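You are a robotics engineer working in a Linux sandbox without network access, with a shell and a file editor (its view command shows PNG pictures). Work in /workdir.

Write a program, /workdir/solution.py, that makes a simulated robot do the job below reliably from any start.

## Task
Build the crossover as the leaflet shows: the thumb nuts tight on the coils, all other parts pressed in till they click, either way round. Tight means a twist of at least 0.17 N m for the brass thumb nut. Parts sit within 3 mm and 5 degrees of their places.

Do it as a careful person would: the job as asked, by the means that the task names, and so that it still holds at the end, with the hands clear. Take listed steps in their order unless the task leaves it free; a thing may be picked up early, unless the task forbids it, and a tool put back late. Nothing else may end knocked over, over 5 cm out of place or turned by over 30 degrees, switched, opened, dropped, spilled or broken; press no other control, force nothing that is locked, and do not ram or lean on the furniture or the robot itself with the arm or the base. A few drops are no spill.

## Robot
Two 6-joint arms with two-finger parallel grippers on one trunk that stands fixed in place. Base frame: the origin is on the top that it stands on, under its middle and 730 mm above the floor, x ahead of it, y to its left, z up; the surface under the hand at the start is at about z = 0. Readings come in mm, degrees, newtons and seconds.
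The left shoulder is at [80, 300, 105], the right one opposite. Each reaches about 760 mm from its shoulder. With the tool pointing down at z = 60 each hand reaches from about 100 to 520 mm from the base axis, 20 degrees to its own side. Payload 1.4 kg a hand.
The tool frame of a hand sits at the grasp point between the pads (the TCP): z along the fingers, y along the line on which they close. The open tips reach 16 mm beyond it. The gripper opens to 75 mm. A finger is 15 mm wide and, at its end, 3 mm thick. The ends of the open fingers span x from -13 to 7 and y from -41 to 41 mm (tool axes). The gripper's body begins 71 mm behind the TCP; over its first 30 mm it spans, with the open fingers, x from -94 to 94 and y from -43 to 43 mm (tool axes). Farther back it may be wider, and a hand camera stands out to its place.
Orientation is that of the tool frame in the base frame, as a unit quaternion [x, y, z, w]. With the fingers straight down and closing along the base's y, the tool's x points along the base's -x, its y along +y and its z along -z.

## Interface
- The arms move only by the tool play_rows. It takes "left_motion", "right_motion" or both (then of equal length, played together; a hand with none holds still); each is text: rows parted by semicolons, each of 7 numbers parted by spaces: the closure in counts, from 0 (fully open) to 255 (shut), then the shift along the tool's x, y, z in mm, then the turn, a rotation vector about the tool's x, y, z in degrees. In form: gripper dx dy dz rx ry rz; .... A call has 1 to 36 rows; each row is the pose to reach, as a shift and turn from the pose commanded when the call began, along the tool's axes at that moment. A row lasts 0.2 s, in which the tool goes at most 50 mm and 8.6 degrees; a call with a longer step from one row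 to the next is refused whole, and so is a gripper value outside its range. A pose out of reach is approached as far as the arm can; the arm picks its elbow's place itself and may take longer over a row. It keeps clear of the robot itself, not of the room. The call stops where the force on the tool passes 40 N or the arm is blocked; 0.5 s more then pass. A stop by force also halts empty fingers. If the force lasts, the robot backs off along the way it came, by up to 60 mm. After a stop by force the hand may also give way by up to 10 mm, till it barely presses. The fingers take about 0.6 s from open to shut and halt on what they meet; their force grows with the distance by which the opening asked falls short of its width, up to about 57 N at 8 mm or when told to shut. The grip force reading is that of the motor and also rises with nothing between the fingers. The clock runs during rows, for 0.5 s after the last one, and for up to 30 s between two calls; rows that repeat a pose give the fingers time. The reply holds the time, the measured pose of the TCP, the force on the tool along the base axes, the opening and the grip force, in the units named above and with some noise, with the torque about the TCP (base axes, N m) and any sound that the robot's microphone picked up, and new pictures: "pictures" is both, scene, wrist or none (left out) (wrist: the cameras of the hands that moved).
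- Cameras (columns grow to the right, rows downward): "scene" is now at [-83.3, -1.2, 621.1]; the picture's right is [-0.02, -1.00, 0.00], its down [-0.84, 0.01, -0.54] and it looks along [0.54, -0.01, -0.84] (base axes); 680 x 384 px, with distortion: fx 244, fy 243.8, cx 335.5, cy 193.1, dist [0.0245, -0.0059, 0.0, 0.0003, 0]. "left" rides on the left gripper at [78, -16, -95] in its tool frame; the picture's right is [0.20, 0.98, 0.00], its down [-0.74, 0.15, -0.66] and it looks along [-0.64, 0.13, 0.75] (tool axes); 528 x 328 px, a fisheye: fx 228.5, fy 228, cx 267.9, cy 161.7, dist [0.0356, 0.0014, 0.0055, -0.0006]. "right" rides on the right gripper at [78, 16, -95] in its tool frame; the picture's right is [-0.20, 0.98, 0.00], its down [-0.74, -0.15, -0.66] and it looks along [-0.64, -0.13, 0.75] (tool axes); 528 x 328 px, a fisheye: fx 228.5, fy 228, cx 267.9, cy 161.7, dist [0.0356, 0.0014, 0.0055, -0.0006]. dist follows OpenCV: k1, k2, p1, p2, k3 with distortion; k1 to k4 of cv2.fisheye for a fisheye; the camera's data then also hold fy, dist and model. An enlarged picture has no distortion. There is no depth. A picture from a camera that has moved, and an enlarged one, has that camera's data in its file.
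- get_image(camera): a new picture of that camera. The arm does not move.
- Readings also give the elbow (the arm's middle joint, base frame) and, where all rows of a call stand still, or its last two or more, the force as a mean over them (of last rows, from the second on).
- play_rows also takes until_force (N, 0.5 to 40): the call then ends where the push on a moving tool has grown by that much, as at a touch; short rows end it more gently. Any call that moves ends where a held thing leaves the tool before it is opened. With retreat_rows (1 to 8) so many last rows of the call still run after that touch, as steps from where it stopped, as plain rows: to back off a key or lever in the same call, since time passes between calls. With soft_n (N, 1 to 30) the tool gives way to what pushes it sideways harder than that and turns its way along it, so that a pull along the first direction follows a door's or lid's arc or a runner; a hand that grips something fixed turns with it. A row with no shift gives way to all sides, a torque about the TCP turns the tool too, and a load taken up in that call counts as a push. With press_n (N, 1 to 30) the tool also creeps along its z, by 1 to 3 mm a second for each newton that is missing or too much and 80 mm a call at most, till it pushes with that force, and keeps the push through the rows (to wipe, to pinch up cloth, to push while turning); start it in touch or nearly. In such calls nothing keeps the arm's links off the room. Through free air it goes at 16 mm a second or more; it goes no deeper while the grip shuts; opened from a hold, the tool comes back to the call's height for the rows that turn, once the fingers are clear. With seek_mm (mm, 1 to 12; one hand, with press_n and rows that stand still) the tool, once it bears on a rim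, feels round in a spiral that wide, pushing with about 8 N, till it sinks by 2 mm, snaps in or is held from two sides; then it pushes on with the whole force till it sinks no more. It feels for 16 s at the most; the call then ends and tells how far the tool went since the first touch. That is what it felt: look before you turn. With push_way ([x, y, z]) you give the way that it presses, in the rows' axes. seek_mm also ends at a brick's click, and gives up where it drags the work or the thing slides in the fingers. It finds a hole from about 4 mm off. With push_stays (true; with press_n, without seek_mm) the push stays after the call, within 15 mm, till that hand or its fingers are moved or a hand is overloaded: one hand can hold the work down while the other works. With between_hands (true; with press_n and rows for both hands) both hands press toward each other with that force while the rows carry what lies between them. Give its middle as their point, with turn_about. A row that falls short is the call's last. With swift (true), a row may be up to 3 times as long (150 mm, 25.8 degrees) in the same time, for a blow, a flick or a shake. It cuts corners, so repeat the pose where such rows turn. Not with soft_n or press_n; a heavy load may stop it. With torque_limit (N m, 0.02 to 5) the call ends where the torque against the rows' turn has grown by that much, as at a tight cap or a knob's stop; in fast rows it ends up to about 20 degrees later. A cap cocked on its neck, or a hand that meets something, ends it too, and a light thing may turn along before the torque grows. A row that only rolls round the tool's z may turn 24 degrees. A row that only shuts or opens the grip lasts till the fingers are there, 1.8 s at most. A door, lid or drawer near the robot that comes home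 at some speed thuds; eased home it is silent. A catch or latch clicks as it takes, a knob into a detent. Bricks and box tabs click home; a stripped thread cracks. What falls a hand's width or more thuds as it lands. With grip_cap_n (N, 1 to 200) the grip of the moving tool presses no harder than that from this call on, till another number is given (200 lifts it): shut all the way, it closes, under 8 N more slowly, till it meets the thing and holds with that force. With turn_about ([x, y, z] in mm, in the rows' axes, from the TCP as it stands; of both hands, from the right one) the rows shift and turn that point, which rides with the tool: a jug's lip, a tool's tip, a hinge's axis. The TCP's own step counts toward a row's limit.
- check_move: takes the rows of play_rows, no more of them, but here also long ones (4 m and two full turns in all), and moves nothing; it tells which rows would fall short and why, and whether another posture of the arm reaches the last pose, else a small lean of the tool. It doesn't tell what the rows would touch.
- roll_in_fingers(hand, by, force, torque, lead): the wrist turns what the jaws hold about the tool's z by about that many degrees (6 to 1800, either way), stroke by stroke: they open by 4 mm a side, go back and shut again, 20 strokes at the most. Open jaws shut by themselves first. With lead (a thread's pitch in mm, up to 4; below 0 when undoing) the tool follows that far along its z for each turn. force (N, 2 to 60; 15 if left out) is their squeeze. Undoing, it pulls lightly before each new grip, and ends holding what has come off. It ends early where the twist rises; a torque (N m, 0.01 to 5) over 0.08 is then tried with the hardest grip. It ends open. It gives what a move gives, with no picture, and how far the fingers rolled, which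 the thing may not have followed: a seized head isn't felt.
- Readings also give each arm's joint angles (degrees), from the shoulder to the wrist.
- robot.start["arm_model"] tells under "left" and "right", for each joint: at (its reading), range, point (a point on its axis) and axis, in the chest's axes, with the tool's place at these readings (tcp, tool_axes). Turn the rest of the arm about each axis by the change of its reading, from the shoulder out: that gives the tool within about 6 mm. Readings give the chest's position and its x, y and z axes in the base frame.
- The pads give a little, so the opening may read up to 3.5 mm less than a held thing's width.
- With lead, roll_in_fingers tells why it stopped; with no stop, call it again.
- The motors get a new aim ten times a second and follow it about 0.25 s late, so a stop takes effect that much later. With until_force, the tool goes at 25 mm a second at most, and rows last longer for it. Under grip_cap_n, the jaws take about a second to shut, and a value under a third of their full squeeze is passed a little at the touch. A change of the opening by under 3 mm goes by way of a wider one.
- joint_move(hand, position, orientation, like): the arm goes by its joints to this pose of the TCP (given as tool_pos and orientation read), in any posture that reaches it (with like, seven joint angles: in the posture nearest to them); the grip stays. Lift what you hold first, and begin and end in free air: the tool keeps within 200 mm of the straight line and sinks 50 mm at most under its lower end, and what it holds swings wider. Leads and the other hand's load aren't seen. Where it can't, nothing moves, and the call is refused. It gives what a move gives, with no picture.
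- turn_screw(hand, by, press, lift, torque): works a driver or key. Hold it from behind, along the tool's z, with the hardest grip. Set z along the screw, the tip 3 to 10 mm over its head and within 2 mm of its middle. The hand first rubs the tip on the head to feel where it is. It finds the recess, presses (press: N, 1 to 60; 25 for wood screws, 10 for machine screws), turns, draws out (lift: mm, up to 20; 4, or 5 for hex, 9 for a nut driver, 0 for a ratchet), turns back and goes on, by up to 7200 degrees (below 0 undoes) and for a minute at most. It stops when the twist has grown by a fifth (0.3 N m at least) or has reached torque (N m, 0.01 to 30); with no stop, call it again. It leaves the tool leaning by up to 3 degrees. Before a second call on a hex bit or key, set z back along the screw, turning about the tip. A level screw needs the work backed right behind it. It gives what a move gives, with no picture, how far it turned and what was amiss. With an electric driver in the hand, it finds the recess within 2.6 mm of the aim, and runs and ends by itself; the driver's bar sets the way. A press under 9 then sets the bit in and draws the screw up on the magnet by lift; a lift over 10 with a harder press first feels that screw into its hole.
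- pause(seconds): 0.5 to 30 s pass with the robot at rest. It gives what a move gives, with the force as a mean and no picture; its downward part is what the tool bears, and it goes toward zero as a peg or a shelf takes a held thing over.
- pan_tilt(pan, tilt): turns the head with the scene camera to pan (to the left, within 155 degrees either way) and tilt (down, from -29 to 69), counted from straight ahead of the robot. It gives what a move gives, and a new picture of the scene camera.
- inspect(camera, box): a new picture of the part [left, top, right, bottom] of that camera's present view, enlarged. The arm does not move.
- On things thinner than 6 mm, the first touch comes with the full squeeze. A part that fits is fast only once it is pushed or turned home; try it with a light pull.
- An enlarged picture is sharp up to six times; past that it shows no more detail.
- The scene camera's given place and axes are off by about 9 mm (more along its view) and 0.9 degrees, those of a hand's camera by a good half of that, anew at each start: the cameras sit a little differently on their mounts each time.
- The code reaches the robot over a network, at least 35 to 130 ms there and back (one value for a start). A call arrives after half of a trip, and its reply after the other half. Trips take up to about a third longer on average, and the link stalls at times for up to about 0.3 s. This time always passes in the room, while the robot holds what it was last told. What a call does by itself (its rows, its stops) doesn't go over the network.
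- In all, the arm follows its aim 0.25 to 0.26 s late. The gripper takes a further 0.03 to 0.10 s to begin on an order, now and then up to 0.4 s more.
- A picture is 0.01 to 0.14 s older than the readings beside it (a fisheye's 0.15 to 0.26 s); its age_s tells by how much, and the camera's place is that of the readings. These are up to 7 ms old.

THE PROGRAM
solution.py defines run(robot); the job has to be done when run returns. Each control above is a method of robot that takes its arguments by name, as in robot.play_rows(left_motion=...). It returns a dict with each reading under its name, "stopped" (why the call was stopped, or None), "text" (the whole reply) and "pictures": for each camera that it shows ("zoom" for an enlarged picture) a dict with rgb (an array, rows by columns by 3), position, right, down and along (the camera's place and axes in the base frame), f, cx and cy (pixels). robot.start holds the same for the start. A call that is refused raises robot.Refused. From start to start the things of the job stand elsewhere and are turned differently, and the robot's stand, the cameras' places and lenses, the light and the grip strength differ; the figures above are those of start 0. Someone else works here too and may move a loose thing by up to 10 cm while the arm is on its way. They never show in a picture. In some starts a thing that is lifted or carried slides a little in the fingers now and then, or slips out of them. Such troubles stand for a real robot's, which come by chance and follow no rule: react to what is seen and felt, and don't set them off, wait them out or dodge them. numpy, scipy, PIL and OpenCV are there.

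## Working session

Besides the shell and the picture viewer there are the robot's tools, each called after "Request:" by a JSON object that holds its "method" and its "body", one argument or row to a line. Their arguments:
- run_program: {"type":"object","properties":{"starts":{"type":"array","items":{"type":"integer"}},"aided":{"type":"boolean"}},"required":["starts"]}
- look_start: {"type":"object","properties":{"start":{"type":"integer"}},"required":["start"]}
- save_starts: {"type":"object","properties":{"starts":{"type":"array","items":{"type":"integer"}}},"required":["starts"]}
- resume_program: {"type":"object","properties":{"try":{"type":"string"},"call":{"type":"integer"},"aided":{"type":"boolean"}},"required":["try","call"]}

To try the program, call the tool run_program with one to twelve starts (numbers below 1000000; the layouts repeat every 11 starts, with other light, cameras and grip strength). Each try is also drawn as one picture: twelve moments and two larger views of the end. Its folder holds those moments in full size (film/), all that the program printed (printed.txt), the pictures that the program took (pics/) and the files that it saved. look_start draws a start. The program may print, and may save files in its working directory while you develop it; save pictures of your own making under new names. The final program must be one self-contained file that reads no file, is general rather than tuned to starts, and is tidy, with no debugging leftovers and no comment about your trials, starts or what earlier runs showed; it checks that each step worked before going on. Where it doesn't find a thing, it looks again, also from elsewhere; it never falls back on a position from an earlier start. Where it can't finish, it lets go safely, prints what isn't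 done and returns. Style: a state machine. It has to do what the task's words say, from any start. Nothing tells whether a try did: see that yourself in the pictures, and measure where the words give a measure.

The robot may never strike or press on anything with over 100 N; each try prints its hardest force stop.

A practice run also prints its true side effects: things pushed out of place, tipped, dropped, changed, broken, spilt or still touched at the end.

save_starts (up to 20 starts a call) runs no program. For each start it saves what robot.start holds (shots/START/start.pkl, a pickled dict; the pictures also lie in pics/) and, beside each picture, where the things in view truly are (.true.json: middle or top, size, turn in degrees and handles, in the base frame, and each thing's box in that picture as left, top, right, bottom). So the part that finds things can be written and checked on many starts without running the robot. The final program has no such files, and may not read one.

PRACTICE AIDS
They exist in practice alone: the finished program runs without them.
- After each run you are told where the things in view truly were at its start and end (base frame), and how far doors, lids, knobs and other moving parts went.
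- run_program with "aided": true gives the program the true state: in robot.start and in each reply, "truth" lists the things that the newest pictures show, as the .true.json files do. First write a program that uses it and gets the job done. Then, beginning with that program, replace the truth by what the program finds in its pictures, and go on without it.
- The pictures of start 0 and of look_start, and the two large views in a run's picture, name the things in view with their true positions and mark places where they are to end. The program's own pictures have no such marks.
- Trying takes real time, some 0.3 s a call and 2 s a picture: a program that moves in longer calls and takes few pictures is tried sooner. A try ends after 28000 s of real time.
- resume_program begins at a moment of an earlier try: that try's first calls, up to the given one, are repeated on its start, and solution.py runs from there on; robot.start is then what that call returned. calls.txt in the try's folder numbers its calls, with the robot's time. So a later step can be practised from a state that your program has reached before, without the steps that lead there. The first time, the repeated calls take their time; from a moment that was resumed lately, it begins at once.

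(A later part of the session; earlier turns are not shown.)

View /workdir/v/ends050.png

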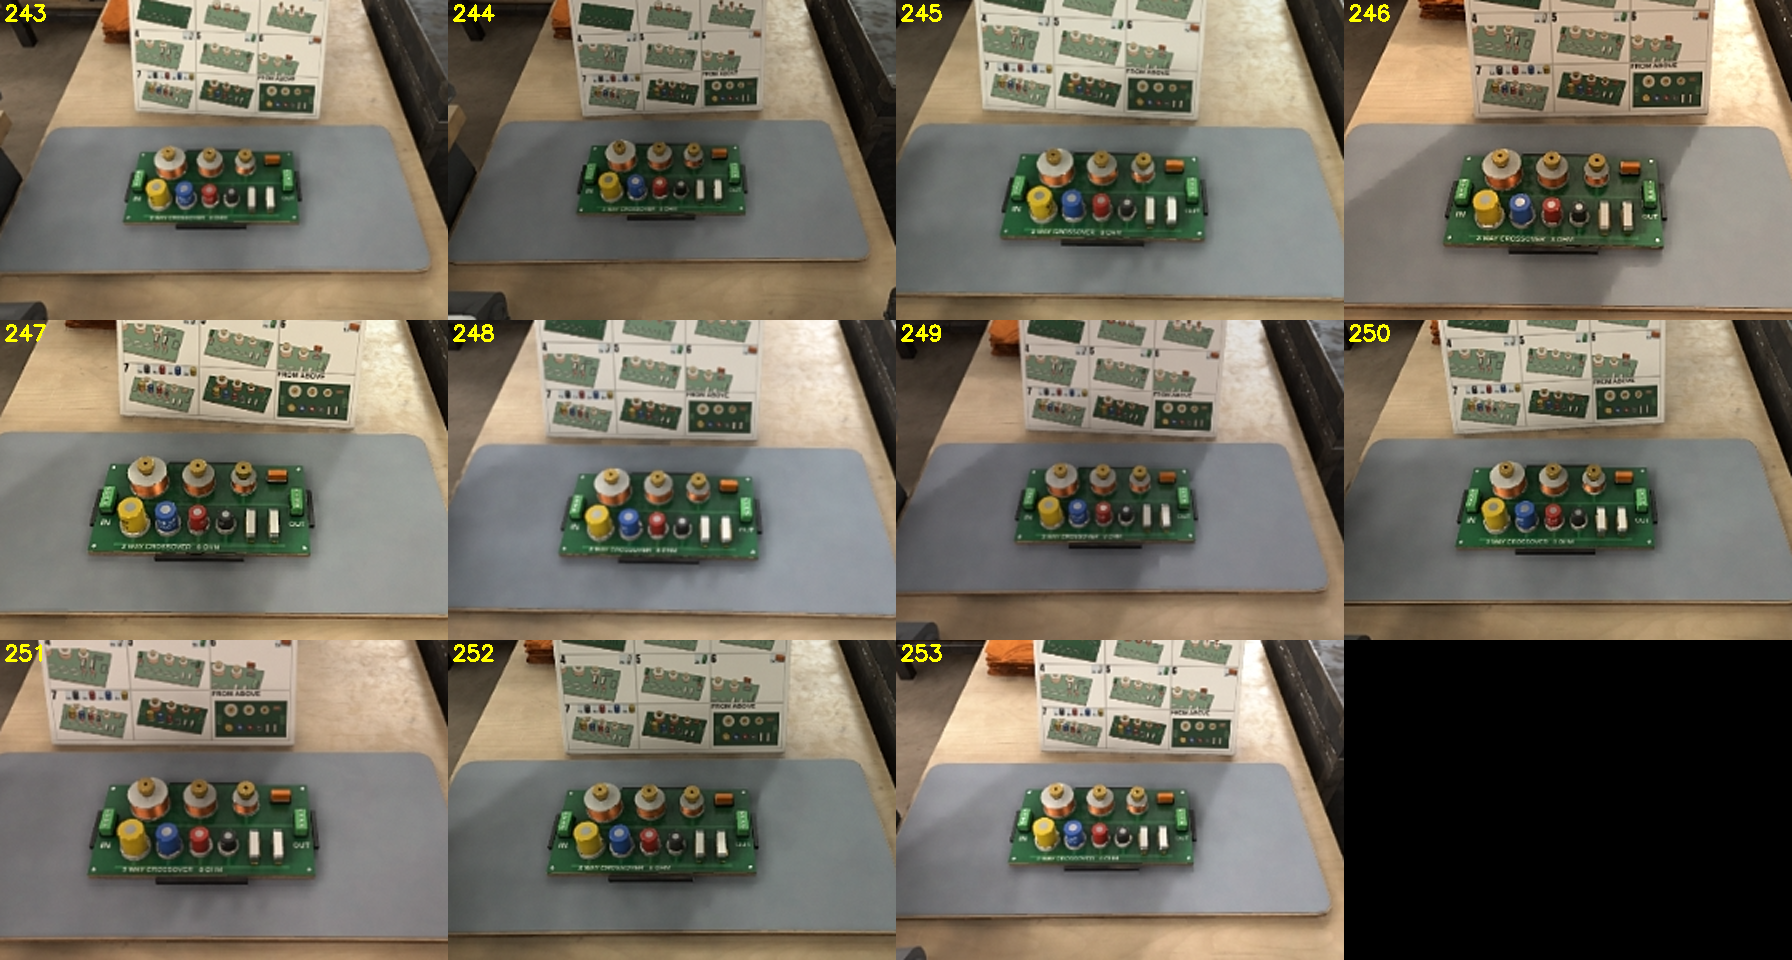

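View /workdir/v/g248.png

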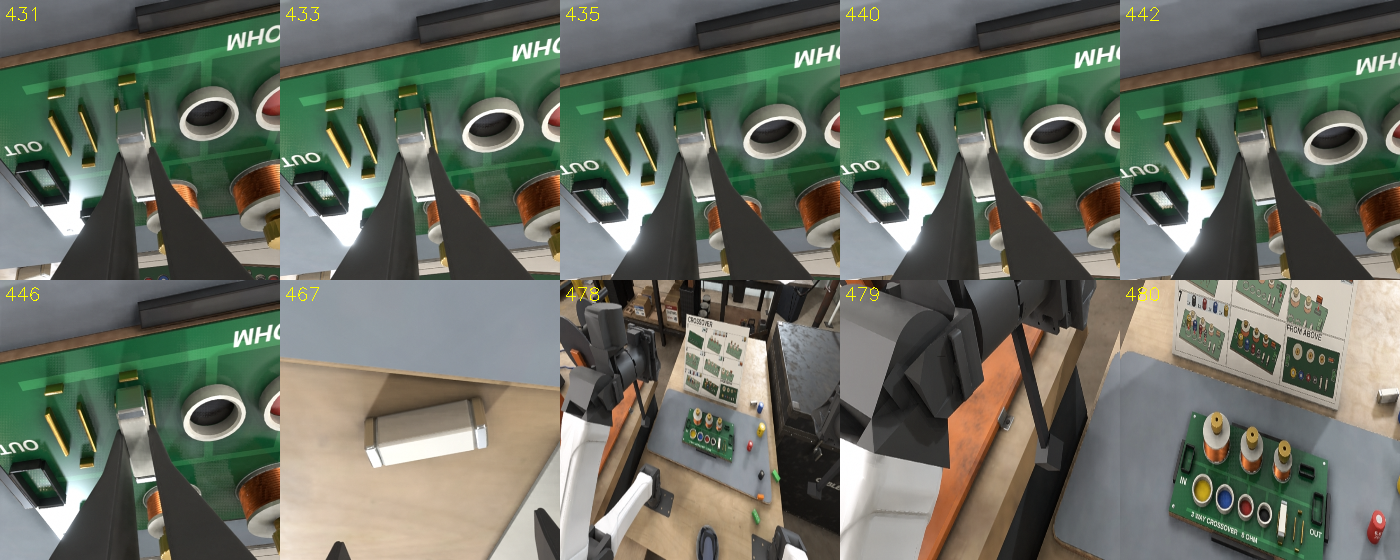

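```bash
cd /workdir && cmp solution.py runs/050_start253/solution.py && echo "same as tested" && grep -v "^Fitted" runs/050_start*/printed.txt; grep -c "^Fitted" runs/050_start*/printed.txt; python - <<'E'
import cv2,numpy as np
ims=[]
for n in ('006','459','478'):
    im=cv2.imread(f'/workdir/runs/050_start248/pics/{n}_scene.png'); cv2.putText(im,n,(4,20),0,.7,(0,255,255),2); ims.append(im)
cv2.imwrite('/workdir/v/s248.png',cv2.resize(np.vstack(ims),None,fx=1.4,fy=1.4,interpolation=cv2.INTER_CUBIC))
E
```

```text
same as tested
runs/050_start243/printed.txt:grasp: the left arm was stopped: stopped in row 4 (left hand): the held thing left the tool; the commanded pose is now the measured one
runs/050_start246/printed.txt:grasp: the left arm was stopped: stopped in row 4 (left hand): the held thing left the tool; the commanded pose is now the measured one
runs/050_start247/printed.txt:carry: the right arm was stopped: stopped in row 13 (right hand): the held thing left the tool; the commanded pose is now the measured one
runs/050_start248/printed.txt:grasp: the fingers are 0 mm apart on a part 48 mm wide
runs/050_start248/printed.txt:The resistor lies in its place but does not click, so it is taken to be upside down.
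runs/050_start243/printed.txt:15
runs/050_start244/printed.txt:15
runs/050_start245/printed.txt:15
runs/050_start246/printed.txt:15
runs/050_start247/printed.txt:15
runs/050_start248/printed.txt:15
runs/050_start249/printed.txt:15
runs/050_start250/printed.txt:15
runs/050_start251/printed.txt:15
runs/050_start252/printed.txt:15
runs/050_start253/printed.txt:15
```

View /workdir/v/s248.png

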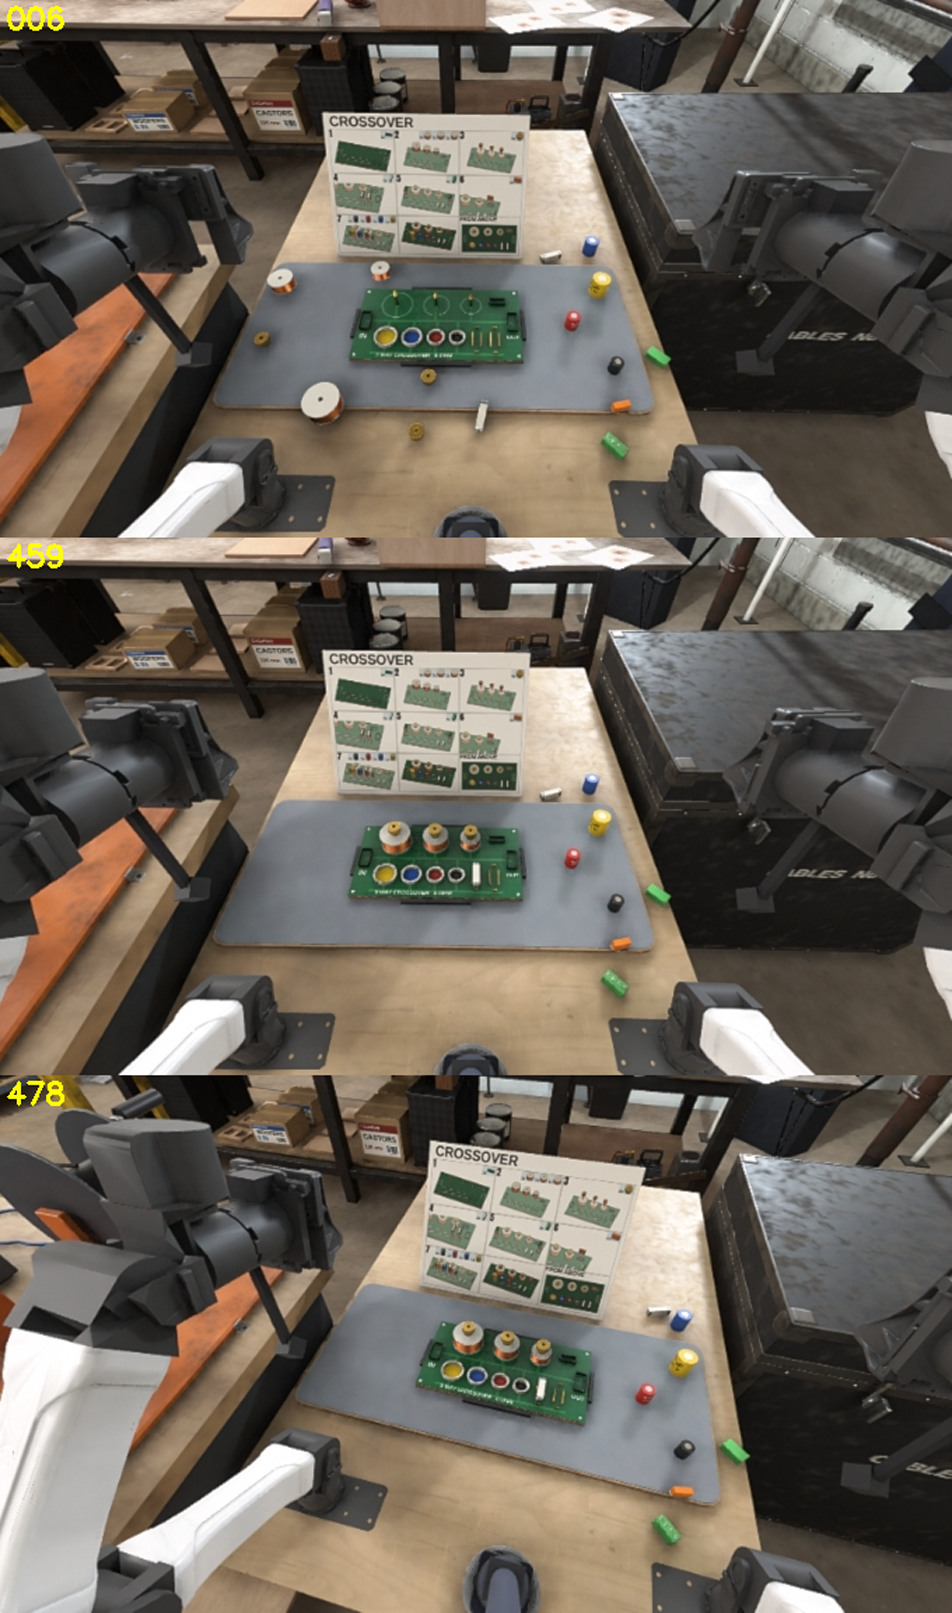

